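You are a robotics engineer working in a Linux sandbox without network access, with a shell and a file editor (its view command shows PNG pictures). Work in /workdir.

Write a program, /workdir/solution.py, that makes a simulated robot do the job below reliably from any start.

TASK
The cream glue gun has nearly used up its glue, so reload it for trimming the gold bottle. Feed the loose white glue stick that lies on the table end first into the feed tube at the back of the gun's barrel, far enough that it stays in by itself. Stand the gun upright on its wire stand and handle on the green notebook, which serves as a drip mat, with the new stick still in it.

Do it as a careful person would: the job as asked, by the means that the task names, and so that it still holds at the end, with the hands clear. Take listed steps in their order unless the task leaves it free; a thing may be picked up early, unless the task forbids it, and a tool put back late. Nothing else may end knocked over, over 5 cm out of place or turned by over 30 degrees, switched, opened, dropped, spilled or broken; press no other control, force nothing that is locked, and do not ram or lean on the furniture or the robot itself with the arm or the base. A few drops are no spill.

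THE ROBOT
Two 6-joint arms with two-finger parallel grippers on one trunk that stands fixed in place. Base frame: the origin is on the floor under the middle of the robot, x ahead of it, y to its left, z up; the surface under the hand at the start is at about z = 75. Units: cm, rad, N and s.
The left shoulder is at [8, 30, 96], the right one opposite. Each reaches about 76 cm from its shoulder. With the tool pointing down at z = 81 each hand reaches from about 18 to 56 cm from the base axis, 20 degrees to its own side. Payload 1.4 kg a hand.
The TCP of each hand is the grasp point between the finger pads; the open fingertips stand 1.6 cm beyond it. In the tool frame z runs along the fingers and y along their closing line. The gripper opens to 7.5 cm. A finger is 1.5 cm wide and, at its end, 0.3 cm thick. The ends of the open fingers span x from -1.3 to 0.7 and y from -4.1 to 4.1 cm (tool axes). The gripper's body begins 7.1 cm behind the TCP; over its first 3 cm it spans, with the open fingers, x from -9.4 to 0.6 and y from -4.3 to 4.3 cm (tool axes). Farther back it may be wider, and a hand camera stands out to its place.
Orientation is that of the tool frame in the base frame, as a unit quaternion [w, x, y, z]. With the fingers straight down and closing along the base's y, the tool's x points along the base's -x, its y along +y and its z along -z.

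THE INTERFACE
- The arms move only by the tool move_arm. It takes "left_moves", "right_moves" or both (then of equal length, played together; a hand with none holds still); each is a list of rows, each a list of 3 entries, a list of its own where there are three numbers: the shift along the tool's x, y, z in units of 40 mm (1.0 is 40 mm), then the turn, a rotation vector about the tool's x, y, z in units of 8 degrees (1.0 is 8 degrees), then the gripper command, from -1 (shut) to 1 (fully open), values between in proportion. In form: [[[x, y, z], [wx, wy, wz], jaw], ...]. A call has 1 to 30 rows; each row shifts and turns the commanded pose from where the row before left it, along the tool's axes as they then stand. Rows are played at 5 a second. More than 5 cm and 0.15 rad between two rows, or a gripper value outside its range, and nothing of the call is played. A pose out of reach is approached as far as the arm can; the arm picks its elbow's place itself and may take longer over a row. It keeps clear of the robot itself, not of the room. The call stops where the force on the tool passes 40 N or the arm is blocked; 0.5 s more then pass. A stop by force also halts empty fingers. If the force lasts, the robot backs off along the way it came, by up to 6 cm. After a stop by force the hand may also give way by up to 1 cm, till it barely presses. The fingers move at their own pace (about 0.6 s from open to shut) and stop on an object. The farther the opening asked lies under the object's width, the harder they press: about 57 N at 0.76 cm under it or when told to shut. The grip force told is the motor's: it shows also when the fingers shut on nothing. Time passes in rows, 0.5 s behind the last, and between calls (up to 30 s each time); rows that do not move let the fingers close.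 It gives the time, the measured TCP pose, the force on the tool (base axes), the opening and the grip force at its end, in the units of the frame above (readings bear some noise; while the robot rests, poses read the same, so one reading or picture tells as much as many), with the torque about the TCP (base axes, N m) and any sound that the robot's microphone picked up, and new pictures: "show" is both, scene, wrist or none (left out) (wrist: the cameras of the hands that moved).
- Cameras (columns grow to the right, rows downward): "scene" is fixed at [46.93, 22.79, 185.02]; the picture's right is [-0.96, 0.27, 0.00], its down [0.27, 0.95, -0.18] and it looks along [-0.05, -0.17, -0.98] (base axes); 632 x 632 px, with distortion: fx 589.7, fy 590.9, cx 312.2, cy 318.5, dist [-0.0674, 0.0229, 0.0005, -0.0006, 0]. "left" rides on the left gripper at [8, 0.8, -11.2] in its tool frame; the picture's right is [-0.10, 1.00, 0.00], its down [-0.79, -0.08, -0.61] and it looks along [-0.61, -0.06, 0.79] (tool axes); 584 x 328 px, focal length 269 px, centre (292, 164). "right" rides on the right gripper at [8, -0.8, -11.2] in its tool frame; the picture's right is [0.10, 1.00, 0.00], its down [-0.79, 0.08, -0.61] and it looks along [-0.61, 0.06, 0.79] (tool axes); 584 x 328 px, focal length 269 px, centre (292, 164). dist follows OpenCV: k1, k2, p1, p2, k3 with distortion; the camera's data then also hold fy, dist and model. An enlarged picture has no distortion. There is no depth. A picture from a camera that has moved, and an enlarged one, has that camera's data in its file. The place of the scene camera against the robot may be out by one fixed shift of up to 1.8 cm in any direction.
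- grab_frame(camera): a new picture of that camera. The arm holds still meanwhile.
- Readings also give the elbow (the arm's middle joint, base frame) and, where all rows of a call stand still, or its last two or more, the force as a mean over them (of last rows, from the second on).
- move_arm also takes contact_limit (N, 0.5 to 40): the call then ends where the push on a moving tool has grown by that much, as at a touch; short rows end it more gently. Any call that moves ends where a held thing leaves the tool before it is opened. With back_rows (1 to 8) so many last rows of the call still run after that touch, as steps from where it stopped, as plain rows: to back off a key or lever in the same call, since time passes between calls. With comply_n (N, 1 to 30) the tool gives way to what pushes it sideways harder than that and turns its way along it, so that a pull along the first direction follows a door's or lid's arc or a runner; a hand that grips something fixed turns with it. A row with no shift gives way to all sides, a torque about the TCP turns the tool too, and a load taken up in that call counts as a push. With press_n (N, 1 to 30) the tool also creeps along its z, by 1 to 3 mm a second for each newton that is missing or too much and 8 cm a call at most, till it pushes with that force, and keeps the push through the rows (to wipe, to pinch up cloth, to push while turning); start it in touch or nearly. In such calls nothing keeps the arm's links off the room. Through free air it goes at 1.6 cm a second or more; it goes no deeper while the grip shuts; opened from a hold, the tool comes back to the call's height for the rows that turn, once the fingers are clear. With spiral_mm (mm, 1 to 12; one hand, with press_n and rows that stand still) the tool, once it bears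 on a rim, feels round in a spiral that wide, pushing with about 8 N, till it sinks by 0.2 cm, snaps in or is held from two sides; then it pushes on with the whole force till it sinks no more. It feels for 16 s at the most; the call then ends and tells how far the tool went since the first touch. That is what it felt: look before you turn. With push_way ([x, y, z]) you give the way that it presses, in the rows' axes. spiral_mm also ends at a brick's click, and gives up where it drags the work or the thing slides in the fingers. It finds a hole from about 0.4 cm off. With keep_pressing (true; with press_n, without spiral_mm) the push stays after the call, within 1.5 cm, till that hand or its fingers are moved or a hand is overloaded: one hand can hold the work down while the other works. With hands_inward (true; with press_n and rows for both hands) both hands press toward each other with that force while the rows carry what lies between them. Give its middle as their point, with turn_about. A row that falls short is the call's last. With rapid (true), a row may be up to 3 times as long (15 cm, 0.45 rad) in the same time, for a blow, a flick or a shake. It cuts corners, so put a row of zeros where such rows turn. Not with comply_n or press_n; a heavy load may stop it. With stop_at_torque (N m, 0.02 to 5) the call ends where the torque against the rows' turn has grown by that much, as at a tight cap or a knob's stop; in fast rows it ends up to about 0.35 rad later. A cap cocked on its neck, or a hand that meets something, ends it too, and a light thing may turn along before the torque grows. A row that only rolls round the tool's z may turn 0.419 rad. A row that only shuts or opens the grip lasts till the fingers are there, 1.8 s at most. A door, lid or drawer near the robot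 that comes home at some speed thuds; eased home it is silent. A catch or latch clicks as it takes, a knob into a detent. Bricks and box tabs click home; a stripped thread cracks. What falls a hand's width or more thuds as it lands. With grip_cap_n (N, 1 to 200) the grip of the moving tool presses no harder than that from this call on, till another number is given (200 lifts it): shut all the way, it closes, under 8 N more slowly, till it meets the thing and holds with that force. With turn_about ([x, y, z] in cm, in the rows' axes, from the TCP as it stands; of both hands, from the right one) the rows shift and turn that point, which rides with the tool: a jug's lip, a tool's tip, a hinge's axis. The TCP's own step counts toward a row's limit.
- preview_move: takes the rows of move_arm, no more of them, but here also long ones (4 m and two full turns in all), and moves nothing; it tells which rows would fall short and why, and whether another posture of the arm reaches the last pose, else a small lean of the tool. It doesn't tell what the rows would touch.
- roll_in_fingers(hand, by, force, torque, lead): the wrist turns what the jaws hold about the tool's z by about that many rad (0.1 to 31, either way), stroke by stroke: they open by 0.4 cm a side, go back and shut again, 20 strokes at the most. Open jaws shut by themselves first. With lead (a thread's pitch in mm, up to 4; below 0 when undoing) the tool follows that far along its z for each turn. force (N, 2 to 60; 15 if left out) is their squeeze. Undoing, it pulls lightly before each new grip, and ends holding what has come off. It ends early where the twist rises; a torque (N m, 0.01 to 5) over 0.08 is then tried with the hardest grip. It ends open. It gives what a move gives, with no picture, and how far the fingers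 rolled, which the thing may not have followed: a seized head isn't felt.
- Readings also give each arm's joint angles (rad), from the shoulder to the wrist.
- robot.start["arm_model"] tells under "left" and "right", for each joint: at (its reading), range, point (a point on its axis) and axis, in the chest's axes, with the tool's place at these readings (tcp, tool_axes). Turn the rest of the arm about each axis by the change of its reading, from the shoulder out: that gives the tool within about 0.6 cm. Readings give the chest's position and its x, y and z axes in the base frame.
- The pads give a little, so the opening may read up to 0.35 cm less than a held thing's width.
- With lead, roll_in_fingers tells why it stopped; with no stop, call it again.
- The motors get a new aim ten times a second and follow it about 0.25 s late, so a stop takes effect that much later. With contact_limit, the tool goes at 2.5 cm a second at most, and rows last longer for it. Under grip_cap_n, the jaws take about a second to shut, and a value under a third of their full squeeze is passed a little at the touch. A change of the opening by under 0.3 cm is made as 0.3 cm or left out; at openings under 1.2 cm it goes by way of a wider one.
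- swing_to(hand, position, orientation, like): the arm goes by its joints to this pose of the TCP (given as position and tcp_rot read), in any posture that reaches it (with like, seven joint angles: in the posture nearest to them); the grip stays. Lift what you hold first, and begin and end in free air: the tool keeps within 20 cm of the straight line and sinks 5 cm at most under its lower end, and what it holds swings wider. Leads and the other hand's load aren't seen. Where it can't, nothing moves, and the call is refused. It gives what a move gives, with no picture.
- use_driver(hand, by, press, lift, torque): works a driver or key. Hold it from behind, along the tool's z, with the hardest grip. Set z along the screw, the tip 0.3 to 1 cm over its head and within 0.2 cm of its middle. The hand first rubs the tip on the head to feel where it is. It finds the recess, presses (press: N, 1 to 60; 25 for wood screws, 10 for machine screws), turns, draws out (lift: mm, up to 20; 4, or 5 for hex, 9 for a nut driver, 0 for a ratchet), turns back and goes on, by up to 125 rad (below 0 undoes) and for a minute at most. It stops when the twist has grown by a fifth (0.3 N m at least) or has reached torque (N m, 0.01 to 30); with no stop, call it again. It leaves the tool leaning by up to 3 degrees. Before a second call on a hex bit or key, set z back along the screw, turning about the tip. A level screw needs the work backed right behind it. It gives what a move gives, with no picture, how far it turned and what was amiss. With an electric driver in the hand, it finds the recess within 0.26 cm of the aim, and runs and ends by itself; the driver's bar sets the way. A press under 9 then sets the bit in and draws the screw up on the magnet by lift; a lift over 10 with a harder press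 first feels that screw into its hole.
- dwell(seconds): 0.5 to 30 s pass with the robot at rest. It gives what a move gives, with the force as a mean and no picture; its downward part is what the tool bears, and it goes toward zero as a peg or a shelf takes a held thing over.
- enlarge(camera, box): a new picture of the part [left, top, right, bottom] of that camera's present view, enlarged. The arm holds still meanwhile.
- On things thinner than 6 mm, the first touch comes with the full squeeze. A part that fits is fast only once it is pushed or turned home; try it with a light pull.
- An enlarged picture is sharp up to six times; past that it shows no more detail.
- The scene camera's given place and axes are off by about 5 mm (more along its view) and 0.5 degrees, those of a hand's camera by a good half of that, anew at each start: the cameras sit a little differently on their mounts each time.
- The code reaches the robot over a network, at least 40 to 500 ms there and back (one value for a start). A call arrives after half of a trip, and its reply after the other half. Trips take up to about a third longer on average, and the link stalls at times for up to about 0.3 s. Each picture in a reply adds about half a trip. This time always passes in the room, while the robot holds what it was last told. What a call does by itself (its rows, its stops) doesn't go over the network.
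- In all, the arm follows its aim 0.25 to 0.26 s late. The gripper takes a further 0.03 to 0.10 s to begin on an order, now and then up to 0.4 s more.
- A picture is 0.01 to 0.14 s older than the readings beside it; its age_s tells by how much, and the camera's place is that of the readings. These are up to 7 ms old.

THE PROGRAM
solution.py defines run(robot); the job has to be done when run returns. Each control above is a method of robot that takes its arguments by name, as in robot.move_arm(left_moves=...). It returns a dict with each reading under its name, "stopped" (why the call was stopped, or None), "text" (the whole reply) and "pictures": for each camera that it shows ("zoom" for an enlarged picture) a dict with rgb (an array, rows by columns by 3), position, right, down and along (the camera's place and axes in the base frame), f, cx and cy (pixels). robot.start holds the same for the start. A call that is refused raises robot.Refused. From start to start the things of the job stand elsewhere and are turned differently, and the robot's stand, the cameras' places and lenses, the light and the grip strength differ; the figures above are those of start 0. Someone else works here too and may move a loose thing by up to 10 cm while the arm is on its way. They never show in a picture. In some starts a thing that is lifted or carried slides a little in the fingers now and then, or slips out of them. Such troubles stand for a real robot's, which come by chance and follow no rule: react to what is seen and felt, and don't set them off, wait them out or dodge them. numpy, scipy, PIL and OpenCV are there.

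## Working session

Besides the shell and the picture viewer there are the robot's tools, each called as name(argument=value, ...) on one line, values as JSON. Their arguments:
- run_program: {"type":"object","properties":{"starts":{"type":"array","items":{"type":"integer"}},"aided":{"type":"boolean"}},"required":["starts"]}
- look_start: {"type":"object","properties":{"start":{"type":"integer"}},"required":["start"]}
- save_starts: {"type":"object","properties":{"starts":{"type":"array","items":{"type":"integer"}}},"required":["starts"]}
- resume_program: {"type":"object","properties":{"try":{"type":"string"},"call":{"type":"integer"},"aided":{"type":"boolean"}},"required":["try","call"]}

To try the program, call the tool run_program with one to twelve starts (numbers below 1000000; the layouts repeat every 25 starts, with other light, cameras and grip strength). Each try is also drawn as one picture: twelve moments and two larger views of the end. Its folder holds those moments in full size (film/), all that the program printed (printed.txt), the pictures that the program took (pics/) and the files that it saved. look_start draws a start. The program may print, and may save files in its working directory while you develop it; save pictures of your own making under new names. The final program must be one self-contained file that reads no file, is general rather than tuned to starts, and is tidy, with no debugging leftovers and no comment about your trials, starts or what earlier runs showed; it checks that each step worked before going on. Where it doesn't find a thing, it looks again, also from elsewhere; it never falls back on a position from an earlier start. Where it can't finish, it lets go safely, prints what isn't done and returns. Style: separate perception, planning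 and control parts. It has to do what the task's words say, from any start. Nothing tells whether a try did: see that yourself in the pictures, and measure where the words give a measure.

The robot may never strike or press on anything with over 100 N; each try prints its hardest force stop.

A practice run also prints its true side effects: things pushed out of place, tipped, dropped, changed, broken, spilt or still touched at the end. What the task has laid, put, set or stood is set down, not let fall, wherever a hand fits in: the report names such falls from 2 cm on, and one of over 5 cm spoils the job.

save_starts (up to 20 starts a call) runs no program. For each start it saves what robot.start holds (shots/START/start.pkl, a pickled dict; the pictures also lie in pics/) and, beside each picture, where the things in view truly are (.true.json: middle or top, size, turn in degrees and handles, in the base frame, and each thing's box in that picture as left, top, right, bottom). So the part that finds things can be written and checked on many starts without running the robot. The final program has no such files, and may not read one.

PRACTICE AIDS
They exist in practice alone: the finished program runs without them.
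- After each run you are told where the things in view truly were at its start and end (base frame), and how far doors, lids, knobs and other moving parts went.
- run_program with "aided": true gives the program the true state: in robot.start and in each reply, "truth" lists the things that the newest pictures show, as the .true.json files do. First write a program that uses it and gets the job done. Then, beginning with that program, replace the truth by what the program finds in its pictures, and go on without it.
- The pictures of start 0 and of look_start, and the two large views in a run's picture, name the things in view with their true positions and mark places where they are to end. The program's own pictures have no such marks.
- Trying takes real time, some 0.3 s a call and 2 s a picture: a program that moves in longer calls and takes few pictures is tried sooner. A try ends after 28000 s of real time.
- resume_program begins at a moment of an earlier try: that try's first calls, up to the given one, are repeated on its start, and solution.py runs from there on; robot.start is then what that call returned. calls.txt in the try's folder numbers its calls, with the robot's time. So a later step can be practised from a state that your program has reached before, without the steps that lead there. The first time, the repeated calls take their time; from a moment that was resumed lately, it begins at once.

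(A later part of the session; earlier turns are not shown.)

```bash
cd /workdir; cat src/h_job.py src/g_control.py
```

```text
# ======================================================================================
# Control: the work of each hand
# ======================================================================================

def need(result, problem):
    if result is None:
        raise Trouble(problem)
    return result


class StickHand:
    """The hand that feeds the stick."""

    OPENING = 3.0
    FEED_DEPTH = BORE_DEPTH - 0.05
    MOST_PUSH = 28.0
    FLEX = 0.04     # cm a newton by which the arm's links bend, unseen by its readings

    def __init__(self, hand, eyes):
        self.hand, self.eyes = hand, eyes
        self.grasp = None
        self.picked_at = None   # the tool's pose where it took the stick
        self.gauge = None       # set while the hand is at the tube
        self.roll = 0.0         # of the hand round the bore

    @property
    def has_stick(self):
        return self.hand.holding and self.hand.gap < 1.4

    def check_hold(self):
        if not self.has_stick:
            raise Trouble("the glue stick is not in the fingers")

    def pick(self, gun, obstacles):
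        """Take the stick off the table, clear of these parts (in the gun's axes)."""
        for _ in range(4):
            stick = self.eyes.find_stick()
            self.grasp = plan_stick_grasp(self.hand.model, stick, gun, obstacles, self.OPENING)
            if self._straddle(stick):
                self.hand.set_opening(0)
                self.picked_at = self.hand.pose
                if self.has_stick and self.hand.rise(5) and self.has_stick:
                    return
            say('pick failed')
            self.retire()
        raise Trouble("the glue stick could not be picked up")

    def _straddle(self, stick):
        """Bring the open fingers down round the stick's middle; tells whether it still lies there."""
        hand, grasp = self.hand, self.grasp
        hand.opening = self.OPENING
        hand.move(hand.model.in_reach(grasp.tool(stick).shifted(14 * EZ)))
        for height in (5.0, 2.5):
            above = grasp.tool(stick).shifted(EZ * height)
            hand.move(above)
            hand.settle(above, tolerance=0.3)
            stick = self.eyes.stick_at(stick, hand.side)
            if stick is None:
                return False
        tool = grasp.tool(stick)
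        hand.settle(tool.shifted(1.5 * EZ))
        hand.follow([hand.aim.shifted(EZ * (tool.p[2] - 1.3 - hand.aim.p[2]))], 0.8, rest=1)
        stick = self.eyes.stick_at(stick, hand.side)
        if stick is None:
            return False
        aside, along, _ = stick.inverse()(hand.pose(grasp.held.p))
        say('down',aside,along,_)
        return abs(aside) < 0.9 and abs(along) < 0.9

    def line_up(self, gun):
        """Bring the stick in line with the bore, its tip just short of the mouth."""
        hand = self.hand
        gauge = FeedGauge(self.eyes.cameras, hand, gun, self.grasp.held)
        self.roll = plan_feed_roll(hand.model, gauge.tube, gauge.held)
        self.gauge = gauge
        aside = turn(EY * self.roll) @ EZ
        waiting = self._with_tip_at(8 * aside - 3 * EY)
        hand.rise(waiting.p[2] - hand.aim.p[2] - 3)
        hand.move(waiting)
        self.check_hold()
        for away, back in ((4.5, 1.8), (4.0, 2.8), (5.5, 1.0), (3.5, 2.0)):
            beside_mouth = self._with_tip_at(away * aside - back * EY)
            hand.move(beside_mouth)
            hand.settle(beside_mouth, tolerance=0.4)
            self.check_hold()
            if gauge.measure():
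                break
        else:
            raise Trouble("the stick and the feed tube can't be made out together")
        say('tip',gauge.tip,gauge.held(STICK_TIP),gauge.held.R[:,1])
        hand.follow([self._with_tip_at(away * aside - 2.5 * EY) for away in (3, 0)], 1.5)
        hand.stroke(self._with_tip_at(-1.2 * EY), gauge.way)
        for _ in range(7):
            seen = gauge.measure()
            slant = np.linalg.norm(turn_between(hand.pose.R @ gauge.held.R[:, 1], gauge.way))
            say('tip',gauge.tip,slant/DEG)
            if seen and np.linalg.norm(gauge.tip + 0.7 * EY) < 0.35 and slant < 2 * DEG:
                return
            hand.stroke(self._with_tip_at(-0.7 * EY) @ hand.pose.inverse() @ hand.aim, gauge.way)
            self.check_hold()
        raise Trouble("the stick does not line up with the feed tube")

    def _with_tip_at(self, tip):
        return feed_pose(self.gauge.tube, self.gauge.held, self.roll, tip)

    def enter(self):
        """Dab the tip at the mouth until it is in: the bore leaves only a millimetre of play.

        Gives the aim at which the tip rests in the mouth.
        """
        hand, gauge = self.hand, self.gauge
        gain = np.array([0.6, 1.0, 0.6])
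        for _ in range(25):
            point, way = gauge.held(STICK_TIP), gauge.way
            hand.stroke(hand.trimmed(gauge.tube.R @ (gain * (0.1 * EY - gauge.tip)), point, way), way)
            self.check_hold()
            gain = np.full(3, 0.45)
            aside, deep, up = gauge.tip
            say('dab',gauge.tip)
            if np.hypot(aside, up) > 0.1 or deep < -0.05:
                continue
            resting = hand.aim
            hand.press(resting, 3.5 * way, point)
            seen = gauge.measure()
            aside, deep, up = gauge.tip
            say('entered?',gauge.tip,tdepth())
            if seen and deep > 0.03 and np.hypot(aside, up) < (0.22 if deep > 0.17 else 0.11):
                return resting
            hand.follow([resting.shifted(-1.5 * way)], 0.8)
            hand.stroke(resting.shifted(-0.8 * way), way)
            gauge.measure()
            gain[1] = 1.0
        raise Trouble("the stick does not enter the feed tube")

    def push(self, resting, holder):
        """Push the stick down the bore, no harder than it takes, with the gun held against it."""
        hand, gauge = self.hand, self.gauge
        point, way = gauge.held(STICK_TIP), gauge.way
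        start = hand.pose(point)

        def lean(force):
            aim = resting.shifted(way * ((hand.pose(point) - start) @ way))
            hand.press(aim, force * way, point, holder.bracing(-force * way))

        force = force_when_seen = 4.0
        limit, depth = self.MOST_PUSH, gauge.tip[1]
        for _ in range(40):
            lean(force)
            progress = gauge.tip[1] - self.FLEX * (force - force_when_seen) - depth
            depth += progress
            if depth > 2.6 and progress > 0.1 and gauge.measure(with_stick=False):
                force_when_seen, depth = force, gauge.tip[1]
            say('push',force,progress,depth,'true',tdepth(),gauge.tip)
            if progress > 0.3 and depth > 1.5:
                limit = min(force + 4, self.MOST_PUSH)
            missing = self.FEED_DEPTH - depth
            if missing < 0.15 or force >= limit or not self.has_stick:
                break
            force += np.clip(5 * (min(0.6 * missing + 0.05, 0.8) - progress), -3, 2)
        for share in (0.6, 0.25, 0.0):
            lean(share * force)
        if depth < 1.0:
            raise Trouble("the stick does not go down the feed tube")

    def leave_stick(self):
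        """Open the fingers and draw them off the stick sideways."""
        hand = self.hand
        hand.set_opening(self.OPENING)
        clear = hand.aim.shifted(-4 * hand.aim.R[:, 2])
        hand.follow([clear], 1.0)
        hand.move(clear.shifted(-4 * clear.R[:, 2] - 7 * self.gauge.way))

    def regrip(self, depth):
        """Take the stick, which is this deep in the tube, 4 cm behind the mouth. Gives the aim there."""
        hand, gauge = self.hand, self.gauge
        free_end = STICK_HALF - gauge.held.inverse()(self.grasp.held.p)[1]
        gauge.held = gauge.held @ Pose(EY * (depth + 4 - free_end))
        for away in (4, 0):
            grip = self._with_tip_at(EY * depth)
            grip = grip.shifted(-away * grip.R[:, 2])
            hand.move(grip, 1.5)
            hand.settle(grip)
        gauge.measure(with_stick=False)
        hand.settle(self._with_tip_at(EY * depth))
        hand.set_opening(0)
        self.check_hold()
        gauge.measure(with_stick=False)
        gauge.held = gauge.held @ Pose(EY * (depth - gauge.tip[1]))
        return hand.aim

    def retire(self):
        """Lay the stick back if it is still held, and take the hand out of the way."""
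        hand = self.hand
        if hand.holding:
            if self.gauge is not None:
                hand.follow([hand.pose.shifted(-5 * self.gauge.way)], 1.0)
            for height, step in ((14, 2.5), (2, 2.0), (-1, 0.6)):
                if hand.pose.p[2] > self.picked_at.p[2] + height - 4:
                    hand.move(hand.model.in_reach(self.picked_at.shifted(EZ * height)), step)
        self.gauge = None
        if hand.opening == 0:
            hand.set_opening(self.OPENING)
        hand.park()


class GunHand:
    """The hand that holds and carries the gun."""

    CARRY_HEIGHT = 22.0     # lifts the cord clear of what it lies on

    def __init__(self, hand, eyes):
        self.hand, self.eyes = hand, eyes
        self.gun = None         # as the scene camera last saw it
        self.seen_from = None   # the tool's pose at that time
        self.resting = None     # the aim at which the hand just holds the standing gun
        self.places = []        # while the gun is lifted: where it can be stood

    def check_hold(self):
        if not self.hand.holding or self.hand.gap > 4.4:
            raise Trouble("the glue gun is not in the fingers")

    def tool_for(self, gun):
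        """The tool's pose that puts the held gun there."""
        return self.seen_from.turned(turn_vector(gun.R @ self.gun.R.T)).shifted(gun(GUN_HOLD) - self.gun(GUN_HOLD))

    def sight(self, ground=None):
        """See how the gun lies in the hand; tells whether it showed. `ground` is the height that it stands at."""
        now, then = self.hand.pose, self.seen_from
        expected = self.gun.turned(turn_vector(now.R @ then.R.T), self.gun(GUN_HOLD)).shifted(now.p - then.p)
        if ground is not None:
            expected = expected.shifted(EZ * (ground - expected(FEET)[:, 2].min()))
        seen = self.eyes.held_gun(expected)
        self.gun, self.seen_from = seen or expected, now
        return seen is not None

    def take(self, gun):
        """Grip the standing gun by its barrel, without lifting it."""
        hand = self.hand
        felt = gun      # in the frame of the hand's readings
        swing = plan_gun_swing(hand.model, gun)

        def grip(back, up):
            return (felt @ GUN_GRIP.turned(EZ * swing)).shifted(gun.R @ [0, back, up])

        hand.opening = hand.FULL_GAP
        hand.rise(TABLE_Z + 19 - hand.pose.p[2])
        hand.move(hand.model.in_reach(grip(12, 8)))
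        for back in (12, 6):
            hand.move(grip(back, back / 4))
            hand.settle(grip(back, back / 4), tolerance=0.4)
            ahead = need(self.eyes.gun_ahead(hand.side, felt, gun), "the glue gun is not where it was")
            felt = gun.shifted(ahead(GUN_HOLD) - gun(GUN_HOLD))
            swing = plan_gun_swing(hand.model, felt)
        hand.move(grip(0, 0), 1.5)
        hand.settle(grip(0, 0))
        self.gun, self.seen_from = gun, hand.pose
        if not self.sight(gun.p[2]) or self.gun.distance(gun) > 1.5:
            raise Trouble("the glue gun is not where it was")
        hand.set_opening(4.4)
        hand.set_opening(0)
        if not 2.8 < hand.gap < 4.0:
            raise Trouble("the fingers did not shut on the gun's barrel")
        self.gun = gun.turned(EZ * swing, gun(GUN_HOLD))
        self.straighten(gun.p[2])
        self.resting = hand.aim

    def straighten(self, ground):
        """Turn the hand until the gun, which stands at this height, is upright."""
        for _ in range(3):
            if not self.sight(ground) or self.gun.tilt < 3 * DEG:
                return
            upright = self.gun.turned(turn_between(self.gun.R[:, 2], EZ), self.gun(FEET.mean(axis=0)))
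            self.hand.nudge(self.tool_for(upright.shifted(EZ * (ground - upright.p[2]))))
        self.sight(ground)

    def bracing(self, force):
        """This hand and its aim for holding against a push; the table takes a part of it."""
        return self.hand, self.hand.pressing(self.resting, 0.6 * force * [1, 1, 0])

    def lift(self):
        """Take the gun off the ground, and make sure that the grip is as good as it was."""
        gap = self.hand.gap
        self.places = [Pose.level(*self.gun.p[:2], self.gun(FEET)[:, 2].min(), self.gun.yaw)]
        self.hand.rise(9, 2.0)
        say('lifted',gap,self.hand.gap,gt())
        self.check_hold()
        if self.hand.gap < gap - 0.3:
            raise Trouble("the glue gun has slid in the fingers")

    def carry_to(self, stand):
        """Bring the lifted gun over this place, the higher the farther it has to go."""
        hand, tool = self.hand, self.tool_for(stand)
        self.places[1:] = [stand]
        height = min(self.CARRY_HEIGHT, 7 + np.linalg.norm((tool.p - hand.pose.p)[:2]))
        top = Pose([*hand.aim.p[:2], tool.p[2] + height], hand.aim.R)
        for pose in (top, tool.shifted(EZ * height), tool.shifted(EZ * 9)):
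            hand.move(hand.model.in_reach(pose), 2.0)
            self.check_hold()

    def hover(self, stand):
        """Hold the gun upright a little over its place, however it hangs in the fingers."""
        goal = stand.shifted(3.5 * EZ)
        for _ in range(4):
            seen = self.sight()
            offset = np.linalg.norm(self.gun(FEET) - goal(FEET), axis=1).max()
            if seen and self.gun.angle(goal) < 3 * DEG and offset < 0.8:
                return
            self.hand.settle(self.tool_for(goal), tolerance=0.3, tries=3)
            self.check_hold()

    def lower(self, stand):
        """Let the gun down until what is under it bears it."""
        hand = self.hand
        goal = tool = self.tool_for(stand)
        for _ in range(20):
            height = hand.pose.p[2]
            hand.nudge(Pose([*goal.p[:2], height - 0.7], goal.R))
            self.check_hold()
            touches = height - hand.pose.p[2] < 0.3
            say('lower',hand.pose.p-tool.p,hand.push,gt())
            if touches and hand.push[2] < -2.5 and goal is not tool:
                break
            goal = hand.pose if touches else tool
        if not -3.5 < hand.pose.p[2] - tool.p[2] < 3.5:
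            raise Trouble("the gun did not come to stand at the height of its place")
        self.straighten(stand.p[2])

    def let_go(self):
        """Take the strain off the standing gun, open the fingers and lift them off it."""
        hand = self.hand
        self.places = []
        if hand.holding:
            hand.press(hand.pose, -1.5 * EZ)
            hand.set_opening(hand.gap + 0.6)
        elif hand.opening == 0:
            hand.rise(3, 1.2)
        hand.set_opening(hand.FULL_GAP)
        if hand.pose.p[2] < TABLE_Z + 16:
            hand.move(hand.model.in_reach(hand.aim.shifted(8 * EZ - 3 * hand.aim.R[:, 2])), 1.2)
        hand.park()

    def retire(self):
        """Stand the gun on the nearest known place if it is lifted, and take the hand out of the way."""
        if self.hand.holding and self.places:
            stand = min(self.places, key=self.hand.pose.distance)
            with suppress(Trouble):
                self.carry_to(stand)
                self.hover(stand)
                self.lower(stand)
        self.let_go()


# ======================================================================================
# The job
# ======================================================================================

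class Job:
    """Looks how things stand, does what is still missing, and looks again."""

    ROUNDS = 9
    FIRM_DEPTH = 3.3

    def __init__(self, robot):
        self.failures = (Trouble, robot.Refused)
        left, right = Hand(robot, "left"), Hand(robot, "right")
        self.eyes = Eyes(Cameras(robot, [left, right]))
        self.holder, self.feeder = GunHand(left, self.eyes), StickHand(right, self.eyes)
        self.depth = None       # of the new stick in the tube, once it is there
        self.stood_at = None    # where the gun was let go on the notebook

    def run(self):
        for _ in range(self.ROUNDS):
            try:
                if self.work():
                    print(f"Done: the stick is {self.depth:.1f} cm deep in the gun, which stands on the notebook.")
                    return
            except self.failures as trouble:
                print(f"Trouble: {trouble}.")
                for worker in (self.feeder, self.holder):
                    with suppress(*self.failures):
                        worker.retire()
        print("Not done:", "the gun was not seen to stand on the notebook." if self.depth else
              "the stick is not in the gun, and the gun is not on the notebook.")

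    def work(self):
        """One round; tells whether it found nothing left to do."""
        eyes = self.eyes
        gun = (self.stood_at and eyes.gun_at(self.stood_at)) or eyes.find_gun()
        self.stood_at = None
        self.depth = self.depth and eyes.stick_depth(gun)
        if self.depth:
            book = eyes.find_book()
            if room_on_book(book, gun(GUN_HOLD)) > 0 and gun.p[2] < book.p[2] - 0.5:
                gun = need(eyes.gun_at(gun.shifted(EZ * BOOK_HEIGHT)), "the glue gun is not where it was")
            say('final',room_on_book(book, gun(FEET)),room_on_book(book, gun(NOZZLE)))
            if room_on_book(book, gun(FEET)) > 0.3:
                return True
            self.holder.take(gun)
        else:
            self.load(gun)
        self.stand_gun()
        return False

    def load(self, gun):
        """Feed the stick into the standing gun, which the other hand holds against the push."""
        holder, feeder = self.holder, self.feeder
        if gun.inverse()(self.eyes.find_stick().p)[1] > -3:     # the holding hand would be in the way
            feeder.pick(gun, GUN)
            feeder.hand.park()
            holder.take(gun)
        else:
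            holder.take(gun)
            feeder.pick(holder.gun, GUN + [HOLDING_HAND])
        feeder.line_up(holder.gun)
        for push in range(3):
            feeder.push(feeder.regrip(self.depth) if push else feeder.enter(), holder)
            feeder.leave_stick()
            holder.sight(gun.p[2])
            self.depth = self.eyes.stick_depth(holder.gun)
            if need(self.depth, "the stick did not stay in the feed tube") > self.FIRM_DEPTH:
                break
        feeder.retire()

    def stand_gun(self):
        """Carry the held gun to the notebook, and let go once it stands well on it."""
        holder, eyes = self.holder, self.eyes
        book = eyes.find_book()
        stand = plan_stand(holder.hand.model, book, holder.gun.yaw)
        holder.lift()
        for least_room in (0.8, 0.8, 0.5, 0.4):
            say('stand',stand.p,stand.yaw/DEG,room_on_book(book,stand(FEET)),room_on_book(book,stand(NOZZLE)))
            holder.carry_to(stand)
            holder.hover(stand)
            if self.fits(stand, eyes.book_at(book), least_room):
                holder.lower(stand)
                if self.fits(holder.gun, eyes.book_at(book), least_room):
                    holder.let_go()
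                    self.stood_at = Pose.level(*holder.gun.p[:2], book.p[2], holder.gun.yaw)
                    return
            book = eyes.find_book()
            stand = plan_stand(holder.hand.model, book, holder.gun.yaw)
        raise Trouble("the gun does not come to stand squarely on the notebook")

    @staticmethod
    def fits(gun, book, least_room):
        return (book is not None and gun.tilt < 7 * DEG and room_on_book(book, gun(FEET)) > least_room
                and room_on_book(book, gun(NOZZLE)) > 8 * (least_room - 0.8))


def run(robot):
    Job(robot).run()
# ======================================================================================
# Control: hands and cameras
# ======================================================================================

class Hand:
    """One arm, moved to poses in the base frame."""

    FULL_GAP = 7.5
    STIFFNESS = np.array([8000.0, 8000, 8000, 1000, 1000, 1000])       # of the joints, N cm a rad
    FRICTION_PLAY = np.array([3.0, 12.0, 7.0, 7.0, 7.0, 4.5]) / 1000   # lead that a joint needs to move

    def __init__(self, robot, side):
        self.robot, self.side = robot, side
        self.reading = robot.start
        chest = Pose(robot.start["chest position"], np.array(robot.start["chest axes"]).T)
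        self.model = ArmModel(robot.start["arm_model"][side], chest)
        self.home = self.aim = self.pose
        self.last_way = np.zeros(6)     # which way each joint was last told to turn
        self.opening = self.gap if robot.start[side + "_grip_force"] < 5 else 0.0

    @property
    def pose(self):
        w, x, y, z = self.reading[self.side + "_tcp_rot"]
        return Pose(self.reading[self.side + "_position"], Rotation.from_quat([x, y, z, w]).as_matrix())

    @property
    def gap(self):
        return self.reading[self.side + "_finger_gap"]

    @property
    def holding(self):
        return self.opening == 0 and self.gap > 0.5

    @property
    def push(self):
        """The force that the joints' springs put on the tool, friction included."""
        joints = self.model.inverse(self.pose)
        torques = self.STIFFNESS * (self.model.inverse(self.aim) - joints)
        return np.linalg.lstsq(self.model.jacobian(joints, self.pose.p).T, torques, rcond=None)[0][:3]

    def rows(self, aims):
        """The rows of move_arm that lead from the present aim through these."""
        jaw = float(np.clip(2 * self.opening / self.FULL_GAP - 1, -1, 1))
        changes = [a.inverse() @ b for a, b in zip([self.aim] + aims, aims)]
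        return [[(c.p / 4).tolist(), (turn_vector(c.R) / (8 * DEG)).tolist(), jaw] for c in changes]

    def note(self, reading, aim):
        """Take in the reply to a move toward `aim`; after a stop the arm aims at where it is."""
        self.reading = reading
        change = self.model.inverse(aim) - self.model.inverse(self.aim)
        self.last_way = np.where(np.abs(change) > 0.002, np.sign(change), self.last_way)
        played = not reading["stopped"] and "out of reach" not in reading["text"]
        self.aim = aim if played else self.pose
        return played

    def follow(self, poses, step=2.5, rest=0, helper=None):
        """Command the tool through these poses, `step` cm a row. Tells whether all rows were played.

        `helper` is the other hand with a pose that it is to go to meanwhile.
        """
        aims = []
        for pose in poses:
            start = aims[-1] if aims else self.aim
            count = max(1, int(np.ceil(max(start.distance(pose) / step, start.angle(pose) / min(0.13, 0.05 * step)))))
            aims += [start.toward(pose, (i + 1) / count) for i in range(count)]
        ways = {self: aims}
        if helper is not None:
            other, goal = helper
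            ways[other] = [other.aim.toward(goal, (i + 1) / len(aims)) for i in range(len(aims))]
        for first in range(0, len(aims) + rest, 30):
            legs = {hand: (way + way[-1:] * rest)[first:first + 30] for hand, way in ways.items()}
            reading = self.robot.move_arm(**{hand.side + "_moves": hand.rows(leg) for hand, leg in legs.items()})
            if not all([hand.note(reading, leg[-1]) for hand, leg in legs.items()]):
                return False
        return True

    def move(self, goal, step=2.5, rest=0):
        return self.follow(self.model.route(self.aim, goal), step, rest)

    def rise(self, height, step=2.5):
        return height <= 0 or self.move(self.model.in_reach(self.aim.shifted(EZ * height)), step)

    def park(self, place=0):
        """Go up, clear of what stands on the table, and then to a lookout."""
        self.rise(TABLE_Z + 21 - self.pose.p[2])
        self.move(lookout(self.model, self.home, place))

    def set_opening(self, opening):
        self.opening = opening
        return self.follow([self.aim], rest=2)

    def nudge(self, goal):
        """One step toward a near pose, with the lead that the joints' friction takes."""
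        joints = self.model.inverse(self.pose)
        change, lead = self.model.inverse(goal) - joints, self.model.inverse(self.aim) - joints
        way = np.sign(change) * (np.abs(change) > 0.002)
        lead += change + 0.8 * self.FRICTION_PLAY * way * (way != self.last_way)
        return self.follow([self.model.forward(self.model.limited(joints + lead))[0]], 1.0)

    def settle(self, goal, tolerance=0.2, tries=4):
        """Work off what friction and load leave between the tool and its goal."""
        for _ in range(tries):
            if goal.distance(self.pose) < tolerance and goal.angle(self.pose) < 1.5 * DEG:
                return
            self.nudge(goal)

    def pressing(self, aim, force, point=(0, 0, 0)):
        """`aim` with the joints led on by as much as it takes to put this force on `point` (tool axes)."""
        joints = self.model.inverse(aim)
        lead = self.model.jacobian(joints, aim(point))[:3].T @ force / self.STIFFNESS
        return self.model.forward(self.model.limited(joints + lead))[0]

    def press(self, aim, force, point=(0, 0, 0), helper=None):
        return self.follow([self.pressing(aim, force, point)], 0.35, rest=1, helper=helper)

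    def trimmed(self, shift, point, way):
        """The aim with `point` shifted; across `way` only by the joints that slide in a stroke along it."""
        joints = self.model.inverse(self.aim)
        slopes = self.model.jacobian(joints, self.aim(point))
        rates = np.abs(np.linalg.lstsq(slopes, [*way, 0, 0, 0], rcond=None)[0])
        ease = np.minimum(1.5 * rates / self.FRICTION_PLAY, 1) ** 2 / np.linalg.norm(slopes[:3], axis=0).clip(15)
        eased, ahead = slopes[:3] * ease, way * (shift @ way)
        change = ease * np.linalg.solve(eased.T @ eased + 0.01 * np.eye(6), eased.T @ (shift - ahead))
        return self.model.forward(joints + change)[0].shifted(ahead)

    def stroke(self, aim, way, run_up=1.5):
        """Draw back and come to `aim` along `way` with the joints sliding.

        Friction then leaves the tool about the same distance off its aim each time.
        """
        joints = self.model.inverse(aim.shifted(-run_up * way))
        slack = np.clip(2 * (joints - self.model.inverse(aim)), -2 * self.FRICTION_PLAY, 2 * self.FRICTION_PLAY)
        drawn = self.model.forward(joints + slack)[0]
        return self.follow([drawn, drawn] + [aim.shifted(-back * way) for back in np.linspace(run_up, 0, 7)], 1.5)


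class Cameras:
    """Takes pictures, whole or enlarged round given points."""

    def __init__(self, robot, hands):
        self.robot = robot
        self.hands = {hand.side: hand for hand in hands}
        self.lenses = {name: self.whole(name) for name in ("scene", *self.hands)}
        self.mounts = {side: hand.pose.inverse() @ self.lenses[side].pose for side, hand in self.hands.items()}

    def whole(self, name):
        return Picture(self.robot.grab_frame(camera=name)["pictures"][name])

    def viewpoints(self):
        """Names of cameras to look with, one after the other; the free hands move in between."""
        yield "scene"
        free = [hand for hand in self.hands.values() if not hand.holding]
        for place in (0, 1):
            for hand in free:
                hand.park(place)
            yield "scene"
        for hand in free:
            for place in (1, 2, 3):
                hand.park(place)
                yield hand.side
            hand.park()

    def close_up(self, name, points, border):
        """An enlarged picture that shows these points with `border` cm round them."""
        lens = self.lenses[name]
        if name in self.hands:
            lens.pose = self.hands[name].pose @ self.mounts[name]
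        points = np.atleast_2d(points)
        pixels, room = lens.project(points), border * lens.scale(points)[:, None]
        low = np.clip((pixels - room).min(axis=0), 0, lens.size)
        high = np.clip((pixels + room).max(axis=0), 0, lens.size)
        size = lens.size * np.clip(((high - low) / lens.size).max(), 1 / 6, 1)
        corner = np.clip((low + high - size) / 2, 0, lens.size - size)
        box = [int(round(v)) for v in (*corner, *(corner + size))]
        return Picture(self.robot.enlarge(camera=name, box=box)["pictures"]["zoom"])
```

```bash
cd /workdir; cat src/a_geometry.py src/b_shapes.py src/c_track.py
```

```text
"""Reload the glue gun and stand it on the notebook.

The right hand picks up the loose stick and feeds it into the gun under the eyes of two
cameras. The left hand then lifts the gun, cord and all, and stands it on the notebook.
Units are cm, rad and N. Parts: geometry, shapes, perception, planning, control, the job.
"""
from contextlib import suppress
from copy import copy
from dataclasses import dataclass
from itertools import product

import cv2
import numpy as np
from scipy import ndimage
from scipy.spatial import ConvexHull
from scipy.spatial.transform import Rotation

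TABLE_Z = 75.0
DEG = np.pi / 180
EX, EY, EZ = np.eye(3)


class Trouble(Exception):
    """A step of the job did not work."""


# ======================================================================================
# Geometry
# ======================================================================================

def unit(v):
    v = np.asarray(v, float)
    return v / np.linalg.norm(v, axis=-1, keepdims=True)


def turn(vector):
    """The rotation matrix of a rotation vector."""
    return cv2.Rodrigues(np.asarray(vector, float))[0]


def turn_vector(matrix):
    return Rotation.from_matrix(matrix).as_rotvec()


def turn_between(a, b):
    """The smallest rotation vector that takes direction a to direction b."""
    axis = np.cross(a, b)
    size = np.linalg.norm(axis)
    return axis / size * np.arctan2(size, a @ b) if size > 1e-9 else np.zeros(3)


def axes_from(z, x):
    """Right-handed axes with this z, and with x as near to the given one as can be."""
    z = unit(z)
    x = unit(x - z * (z @ x))
    return np.column_stack([x, np.cross(z, x), z])


def wrapped(angle, period=2 * np.pi):
    return (angle + period / 2) % period - period / 2


class Pose:
    """A place p and axes R (as columns)."""

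    def __init__(self, p, R=np.eye(3)):
        self.p = np.array(p, float)
        self.R = np.array(R, float)

    @classmethod
    def level(cls, x, y, z, yaw):
        return cls([x, y, z], turn(EZ * yaw))

    def __call__(self, points):
        return np.asarray(points, float) @ self.R.T + self.p

    def __matmul__(self, other):
        return Pose(self(other.p), self.R @ other.R)

    def inverse(self):
        return Pose(-self.R.T @ self.p, self.R.T)

    def shifted(self, shift):
        return Pose(self.p + shift, self.R)

    def turned(self, vector, about=None):
        about = self.p if about is None else about
        rotation = turn(vector)
        return Pose(about + rotation @ (self.p - about), rotation @ self.R)

    def toward(self, other, share):
        return Pose(self.p + share * (other.p - self.p),
                    turn(share * turn_vector(other.R @ self.R.T)) @ self.R)

    def distance(self, other):
        return np.linalg.norm(self.p - other.p)

    def angle(self, other):
        return np.linalg.norm(turn_vector(other.R @ self.R.T))

    @property
    def yaw(self):
        """How far the y axis is turned about the vertical."""
        return np.arctan2(-self.R[0, 1], self.R[1, 1])

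    @property
    def tilt(self):
        return np.arccos(np.clip(self.R[2, 2], -1, 1))


# ======================================================================================
# Shapes of the things of the job
# ======================================================================================

class Part:
    """A convex piece of a thing, all of one colour. One without a colour only hides others."""

    def __init__(self, colour, points):
        hull = ConvexHull(np.vstack(points))
        self.colour = colour
        self.points = hull.points[hull.vertices]
        self.faces = np.unique(hull.equations.round(4), axis=0)

    def hides(self, eye, points, grown=0.0):
        """For each point, whether this part lies on the way from the eye to it."""
        normals, offsets = self.faces[:, :3], self.faces[:, 3] - grown
        height = normals @ eye + offsets
        slope = (points - eye) @ normals.T
        crossing = -height / np.where(np.abs(slope) < 1e-9, 1e-9, slope)
        enters = np.where(slope < -1e-9, crossing, 0.0).max(axis=1)
        leaves = np.where(slope >= -1e-9, crossing, 1.0).min(axis=1)
        return enters < np.minimum(leaves, 1.0)

    def clearance(self, points):
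        """A lower bound on the distance of the nearest of these points."""
        return (points @ self.faces[:, :3].T + self.faces[:, 3]).max(axis=1).min()


def ring(centre, axis, radius, count=32):
    angles = np.arange(count) * 2 * np.pi / count
    return centre + radius * (np.outer(np.cos(angles), EX)
                              + np.outer(np.sin(angles), np.cross(EX, unit(axis))))


def rib(top_y, top_z, low_y, low_z, half_width, squareness):
    """A rounded cross-section of the gun's housing between two points of its profile."""
    angles = np.arange(24) * np.pi / 12
    across, up = (np.sign(v) * np.abs(v) ** squareness for v in (np.cos(angles), np.sin(angles)))
    top, low = np.array([0, top_y, top_z]), np.array([0, low_y, low_z])
    return (top + low) / 2 + np.outer(across, EX * half_width) + np.outer(up, (top - low) / 2)


# The gun's own axes, as it stands: y toward the nozzle, z up, the origin under the tube's mouth.
TUBE = Pose([0.0, 0.0, 11.96], turn(-31 * DEG * EX))      # at the mouth, with y down the bore
MOUTH, BORE = TUBE.p, TUBE.R[:, 1]
BORE_DEPTH = 4.0
NOZZLE = MOUTH + 16.6 * BORE
GUN_HOLD = np.array([0.0, 4.6, 9.0])      # on the barrel, clear of trigger, switch and stand
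GUN_ENDS = np.array([[0.0, -9.6, 0.8], MOUTH, NOZZLE])
FEET = np.array([[-2.7, 8.75, 0], [2.7, 8.75, 0], [-1.0, -5.6, 0], [1.0, -5.6, 0]])
COLLAR = Part("black", [ring(MOUTH, BORE, 1.01), ring(MOUTH + 0.48 * BORE, turn(0.17 * EX) @ BORE, 1.05)])
BARREL = Part("cream", [rib(*section, 0.51) for section in (
    (0.85, 12.5, 0.05, 10.85, 1.07), (2.05, 13.06, 0.45, 9.65, 1.67), (4.8, 11.25, 2.8, 7.95, 1.8),
    (8.0, 9.9, 5.7, 6.2, 1.62), (11.25, 7.9, 8.75, 3.95, 1.5), (12.5, 6.2, 10.4, 2.85, 1.42),
    (12.9, 5.35, 11.8, 3.55, 1.08))])
HANDLE = Part("cream", [rib(*section, 0.42) for section in (
    (-7.95, 2.5, -5.65, 0.15, 1.14), (-7.8, 2.97, -5.15, 0.17, 1.48), (-4.27, 6.6, -2.0, 3.3, 1.53),
    (1.35, 10.9, 3.25, 7.8, 1.5))])
NOZZLE_SLEEVE = Part("black", [ring(MOUTH + 14.65 * BORE, BORE, 0.9), ring(MOUTH + 16.1 * BORE, BORE, 0.45)])
CORD_SLEEVE = Part("black", [ring([0, -7.5, 1.15], [0, 1, 0.2], 0.5), ring([0, -9.6, 0.75], [0, 1, 0.2], 0.36)])
TRIGGER = Part("black", [(x, y, z) for x in (-0.6, 0.6)
                         for y, z in ((-1.2, 3.9), (0, 2.8), (1.5, 2.2), (2.7, 2.15), (3.2, 6.6), (1.5, 6.2))])
STAND_BAR = Part("black", [(x, y, z) for x in (-2.5, 2.5) for y in (8.65, 8.85) for z in (0.02, 0.22)])
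GUN = [COLLAR, BARREL, HANDLE, NOZZLE_SLEEVE, CORD_SLEEVE, TRIGGER, STAND_BAR]

# The stick's own axes: y along it, toward the end that goes in first.
STICK_HALF, STICK_RADIUS = 5.0, 0.55
STICK_TIP = EY * STICK_HALF
STICK = [Part("white", [ring(end * STICK_TIP, EY, STICK_RADIUS) for end in (-1, 1)])]


def fed_stick(depth):
    """What stands out of the gun of a stick that is fed in so far, in the gun's axes."""
    return Part("white", [ring(MOUTH + s * BORE, BORE, STICK_RADIUS) for s in (0, depth - 2 * STICK_HALF)])


# The notebook's own axes: y along it, the origin in the middle of its cover.
BOOK_HALF = np.array([7.3, 10.5])
BOOK_HEIGHT = 1.3
BOOK = [Part("green", [(x * BOOK_HALF[0], y * BOOK_HALF[1], z) for x in (-1, 1) for y in (-1, 1) for z in (-0.1, 0)])]


def gripper_points(opening):
    """Points on the fingers and the body of a gripper, in the tool's axes."""
    half = opening / 2
    edges = [np.linspace([tip, side * (half + 0.4), 1.6], [root, side * (half + 2.2), -7.0], 7)
             for side in (-1, 1) for tip, root in ((0.7, 0.0), (-1.3, -7.5))]
    body = [(x, y, z) for x in np.linspace(-9.4, 0.6, 6) for y in np.linspace(-4.5, 4.5, 5) for z in (-7.1, -10, -13)]
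    return np.vstack([*edges, body])


CAMERA_POINTS = np.array([(x, y, z) for x in (3, 6, 10) for y in (-2.5, 0, 2.5) for z in (-13, -10)])

# The tool on the gun, in the gun's axes: from over the nozzle, with a finger on either side of the barrel.
GUN_GRIP = Pose(GUN_HOLD, axes_from([0, -np.sin(65 * DEG), -np.cos(65 * DEG)], EY))
HOLDING_HAND = Part(None, GUN_GRIP(gripper_points(3.6)))


# ======================================================================================
# Perception: pictures, colours, and fitting a shape's outline
# ======================================================================================

class Picture:
    """A camera picture with the place and lens that took it."""

    def __init__(self, data):
        self.rgb = np.asarray(data["rgb"])
        axes = np.column_stack([data["right"], data["down"], data["along"]])
        self.pose = Pose(data["position"], Rotation.from_matrix(axes).as_matrix())
        self.focal = np.array([data["f"], data.get("fy") or data["f"]], float)
        self.centre = np.array([data["cx"], data["cy"]], float) - 0.5
        self.dist = np.array(data["dist"], float) if data.get("dist") is not None else None
        self.size = np.array(self.rgb.shape[1::-1])

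    def moved(self, motion):
        """The same picture, as if taken from a place moved by this much."""
        twin = copy(self)
        twin.pose = motion @ self.pose
        return twin

    def project(self, points):
        local = (np.asarray(points, float) - self.pose.p) @ self.pose.R
        depth = np.maximum(local[..., 2], 0.5)
        x, y = local[..., 0] / depth, local[..., 1] / depth
        if self.dist is not None:
            k1, k2, p1, p2, k3 = self.dist
            r2 = np.minimum(x * x + y * y, 2.0)
            gain = 1 + r2 * (k1 + r2 * (k2 + r2 * k3))
            x, y = (x * gain + 2 * p1 * x * y + p2 * (r2 + 2 * x * x),
                    y * gain + p1 * (r2 + 2 * y * y) + 2 * p2 * x * y)
        return np.stack([x, y], axis=-1) * self.focal + self.centre

    def scale(self, points):
        """Pixels to the cm at these points."""
        return self.focal[0] / np.maximum((points - self.pose.p) @ self.pose.R[:, 2], 0.5)

    def shows(self, pixels, border=2):
        return ((pixels >= border) & (pixels <= self.size - 1 - border)).all(axis=-1)


def sample(image, pixels, outside=None):
    """The image's values at these pixels; beyond its border the nearest ones, or `outside`."""
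    flat = np.asarray(pixels, np.float32).reshape(-1, 2)
    count, width = len(flat), 1024
    grid = np.zeros((count // width + 1, width, 2), np.float32)
    grid.reshape(-1, 2)[:count] = np.clip(flat, -9, 9999)
    mode = cv2.BORDER_REPLICATE if outside is None else cv2.BORDER_CONSTANT
    values = cv2.remap(image, grid, None, cv2.INTER_LINEAR, borderMode=mode, borderValue=outside or 0)
    return values.reshape(-1, *image.shape[2:])[:count].reshape(*pixels.shape[:-1], *image.shape[2:])


def ramp(value, low, high):
    return np.clip((value - low) / (high - low), 0, 1)


def tones(rgb):
    """Log brightness, green against red, and blue against red."""
    logs = np.log(np.asarray(rgb, np.float32) + 12)
    return np.stack([logs.mean(axis=-1), logs[..., 1] - logs[..., 0], logs[..., 2] - logs[..., 0]], axis=-1)


def greenness(tone):
    return ramp(np.minimum(tone[..., 1], tone[..., 1] - tone[..., 2]), 0.1, 0.22)


def outline(parts, pose, picture, spacing):
    """Points on the visible outline of each part: own place, outward normal in the picture, part."""
    eye = pose.inverse()(picture.pose.p)
    places, normals, owners = [], [], []
    for index, part in enumerate(parts):
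        world = pose(part.points)
        if part.colour is None or ((world - picture.pose.p) @ picture.pose.R[:, 2]).min() < 1.0:
            continue
        pixels = picture.project(world)
        first = cv2.convexHull(pixels.astype(np.float32), returnPoints=False)[:, 0]
        second = np.roll(first, -1)
        sides = pixels[second] - pixels[first]
        lengths = np.linalg.norm(sides, axis=1) / picture.scale(world[first]) + 1e-9
        ends = np.cumsum(lengths)
        step = spacing * (0.5 if part.colour in ("black", "white") else 1.0)
        marks = np.arange(step / 2, ends[-1], step)
        side = np.searchsorted(ends, marks)
        share = (1 - (ends[side] - marks) / lengths[side])[:, None]
        place = part.points[first[side]] * (1 - share) + part.points[second[side]] * share
        normal = unit(sides[side][:, ::-1] * [1, -1])
        normal *= np.sign(np.sum(normal * (pixels[first[side]] - pixels.mean(axis=0)), axis=1))[:, None]
        keep = picture.shows(picture.project(pose(place)))
        for other in parts:
            if other is not part and keep.any():
                alike = other.colour == part.colour
                probe = place[keep] + unit(place[keep] - eye) * (30.0 if alike else -0.4)
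                keep[keep] = ~other.hides(eye, probe, 0.1 if alike else 0.0)
        places.append(place[keep])
        normals.append(normal[keep])
        owners.append(np.full(keep.sum(), index))
    if not places:
        return np.zeros((0, 3)), np.zeros((0, 2)), np.zeros(0, int)
    return np.vstack(places), np.vstack(normals), np.concatenate(owners)


def edge_likeness(colours, far_in, inner, outer, far_out):
    """How much four tones in a row look like the rim of a part of this colour."""
    near, far = outer - inner, far_out - far_in
    rise, fall = np.minimum(near, far), -np.maximum(near, far)
    black_rim = ramp(rise[..., 0], 0.05, 0.6) * ramp(inner[..., 0], np.log(125), np.log(85))
    on_wood = ramp(fall[..., 1], 0.02, 0.2)
    on_green = greenness(outer) * (1 - greenness(inner))
    on_cream = 0.9 * ramp(fall[..., 2], 0.01, 0.08) * (colours == "white")
    on_lighter = 0.9 * ramp(rise[..., 0], 0.02, 0.2) * ramp(rise[..., 1], 0.3, 0.2)
    on_darker = 0.6 * ramp(fall[..., 0], 0.05, 0.5)
    pale_rim = np.max([on_wood, on_green, on_cream, on_lighter, on_darker], axis=0)
    pale_rim = pale_rim * ramp(inner[..., 0], np.log(55), np.log(80)) * (1 - greenness(far_in))
    green_rim = greenness(inner) * (1 - greenness(outer))
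    return np.select([colours == "black", colours == "green"], [black_rim, green_rim], pale_rim)


class Outline:
    """A shape's expected outline in one picture."""

    def __init__(self, parts, pose, picture, spacing):
        self.picture = picture
        self.places, self.normals, self.owners = outline(parts, pose, picture, spacing)
        self.pixels = picture.project(pose(self.places))
        self.scale = picture.scale(pose(self.places))
        self.colours = np.array([part.colour for part in parts])[self.owners, None]
        self.across = (self.normals * self.scale[:, None])[:, None]


def steps_along(directions, reaches, step):
    """A grid of shifts along these directions, each as far as its reach to either side."""
    marks = [np.arange(-round(reach / step), round(reach / step) + 1) * step for reach in reaches]
    return np.stack(np.meshgrid(*marks), axis=-1).reshape(-1, len(marks)) @ np.array(directions)


def slide_outline(parts, pose, picture, shifts, step):
    """The pose shifted by that one of `shifts` (`step` cm apart) at which the outline meets most edges."""
    rim = Outline(parts, pose, picture, max(2 * step, 0.3))
    if len(rim.places) < 8:
        return pose
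    scale = np.median(rim.scale)
    image = tones(cv2.GaussianBlur(picture.rgb.astype(np.float32), (0, 0), max(0.7, 0.5 * step * scale)))
    spots = picture.project(pose(rim.places)[:, None] + shifts)
    gap = max(step, 1.5 / scale)
    likeness = edge_likeness(rim.colours, *(sample(image, spots + k * gap * rim.across) for k in (-1.5, -1, 1, 1.5)))
    far = np.sum(shifts ** 2, axis=1)
    score = (likeness * picture.shows(spots)).mean(axis=0) * (1 - 0.2 * far / far.max())
    return pose.shifted(shifts[score.argmax()])


class EdgeProbes(Outline):
    """Short lines across a shape's expected outline, with how much each spot looks like its edge."""

    STEPS = 20

    def __init__(self, parts, pose, picture, reach, spacing=0.3):
        super().__init__(parts, pose, picture, spacing)
        self.offsets = np.linspace(-reach, reach, 2 * self.STEPS + 1)
        self.strength = np.zeros((len(self.places), len(self.offsets)))
        if len(self.places):
            self._measure(reach / self.STEPS, spacing)

    def _measure(self, step, spacing):
        typical = np.median(self.scale)
        blur = max(0.7, 0.6 * step * typical)
        image = cv2.GaussianBlur(self.picture.rgb.astype(np.float32), (0, 0), blur)
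        along = self.across[..., ::-1] * [1, -1]
        spots = self.pixels[:, None] + self.offsets[None, :, None] * self.across
        gap = 1.6 * np.hypot(blur, 0.8) / typical

        def colour_at(shift):
            return np.mean([sample(image, spots + shift * gap * self.across + k * spacing * along)
                            for k in (-0.15, 0.0, 0.15)], axis=0)

        likeness = edge_likeness(self.colours, *(tones(colour_at(shift)) for shift in (-2.2, -1, 1, 2.2)))
        steepness = np.linalg.norm(colour_at(1 / 3) - colour_at(-1 / 3), axis=-1)
        span = 2 * int(1.5 * gap / step) + 1
        crest = (steepness / (ndimage.maximum_filter1d(steepness, max(span, 3), axis=1) + 1e-6)) ** 3
        self.strength = likeness * crest * self.picture.shows(spots)

    def expected(self, pose):
        """Where on each line the outline lies for this pose (cm, outward)."""
        moved = self.picture.project(pose(self.places)) - self.pixels
        return np.sum(moved * self.normals, axis=-1) / self.scale

    def pull(self, pose, window):
        """For each line: where the edge nearest to the outline lies, and how sure that is."""
        nearness = np.exp(-0.5 * ((self.offsets - self.expected(pose)[:, None]) / window) ** 2)
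        weighted = self.strength * nearness
        best = self.offsets[weighted.argmax(axis=1)]
        step = self.offsets[1] - self.offsets[0]
        width = np.maximum(2.5 * step, 3.0 / self.scale)[:, None]
        mass = self.strength ** 2 * (np.abs(self.offsets - best[:, None]) <= width) + 1e-12
        return (mass * self.offsets).sum(axis=1) / mass.sum(axis=1), weighted.max(axis=1)


@dataclass
class Fit:
    pose: Pose
    support: list       # for each picture: how well each outline point lies on an edge
    owners: list        # for each picture: the part that each outline point belongs to

    def quality(self, picture=0, part=None):
        chosen = self.support[picture] if part is None else self.support[picture][self.owners[picture] == part]
        return float(chosen.sum() / max(len(chosen), 8))


def fit_outline(parts, pose, pictures, freedom, reaches, about=(0, 0, 0), prior=None):
    """Move a shape until its outline lies on the edges in the pictures.

    `freedom` tells how far it may be from `prior` (from its first pose if there is none): shifts
    along its own axes, then turns round them about the point `about`. `reaches` are the widths
    of the search, round by round.
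    """
    about = np.asarray(about, float)
    prior = prior or pose
    stiffness = np.diag(1 / np.maximum(freedom, 1e-5) ** 2)

    def nudged(base, twist):
        return base @ Pose(twist[:3]).turned(twist[3:], about + twist[:3])

    for reach in reaches:
        probes = [EdgeProbes(parts, pose, picture, reach) for picture in pictures]
        for window in np.array([0.6, 0.45, 0.35, 0.25, 0.25]) * reach:
            away = prior.inverse() @ pose
            matrix = stiffness.copy()
            vector = -stiffness @ np.concatenate([away(about) - about, turn_vector(away.R)])
            for probe in probes:
                if not len(probe.places):
                    continue
                now = probe.expected(pose)
                slopes = np.column_stack([(probe.expected(nudged(pose, 1e-4 * e)) - now) / 1e-4
                                          for e in np.eye(6)])
                found, sure = probe.pull(pose, window)
                weights = (sure / (0.03 + window)) ** 2
                matrix += slopes.T @ (slopes * weights[:, None])
                vector += slopes.T @ (weights * (found - now))
            pose = nudged(pose, np.linalg.solve(matrix, vector))
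    support = [probe.pull(pose, 0.3 * reaches[-1])[1] if len(probe.places) else np.zeros(0) for probe in probes]
    return Fit(pose, support, [probe.owners for probe in probes])
```

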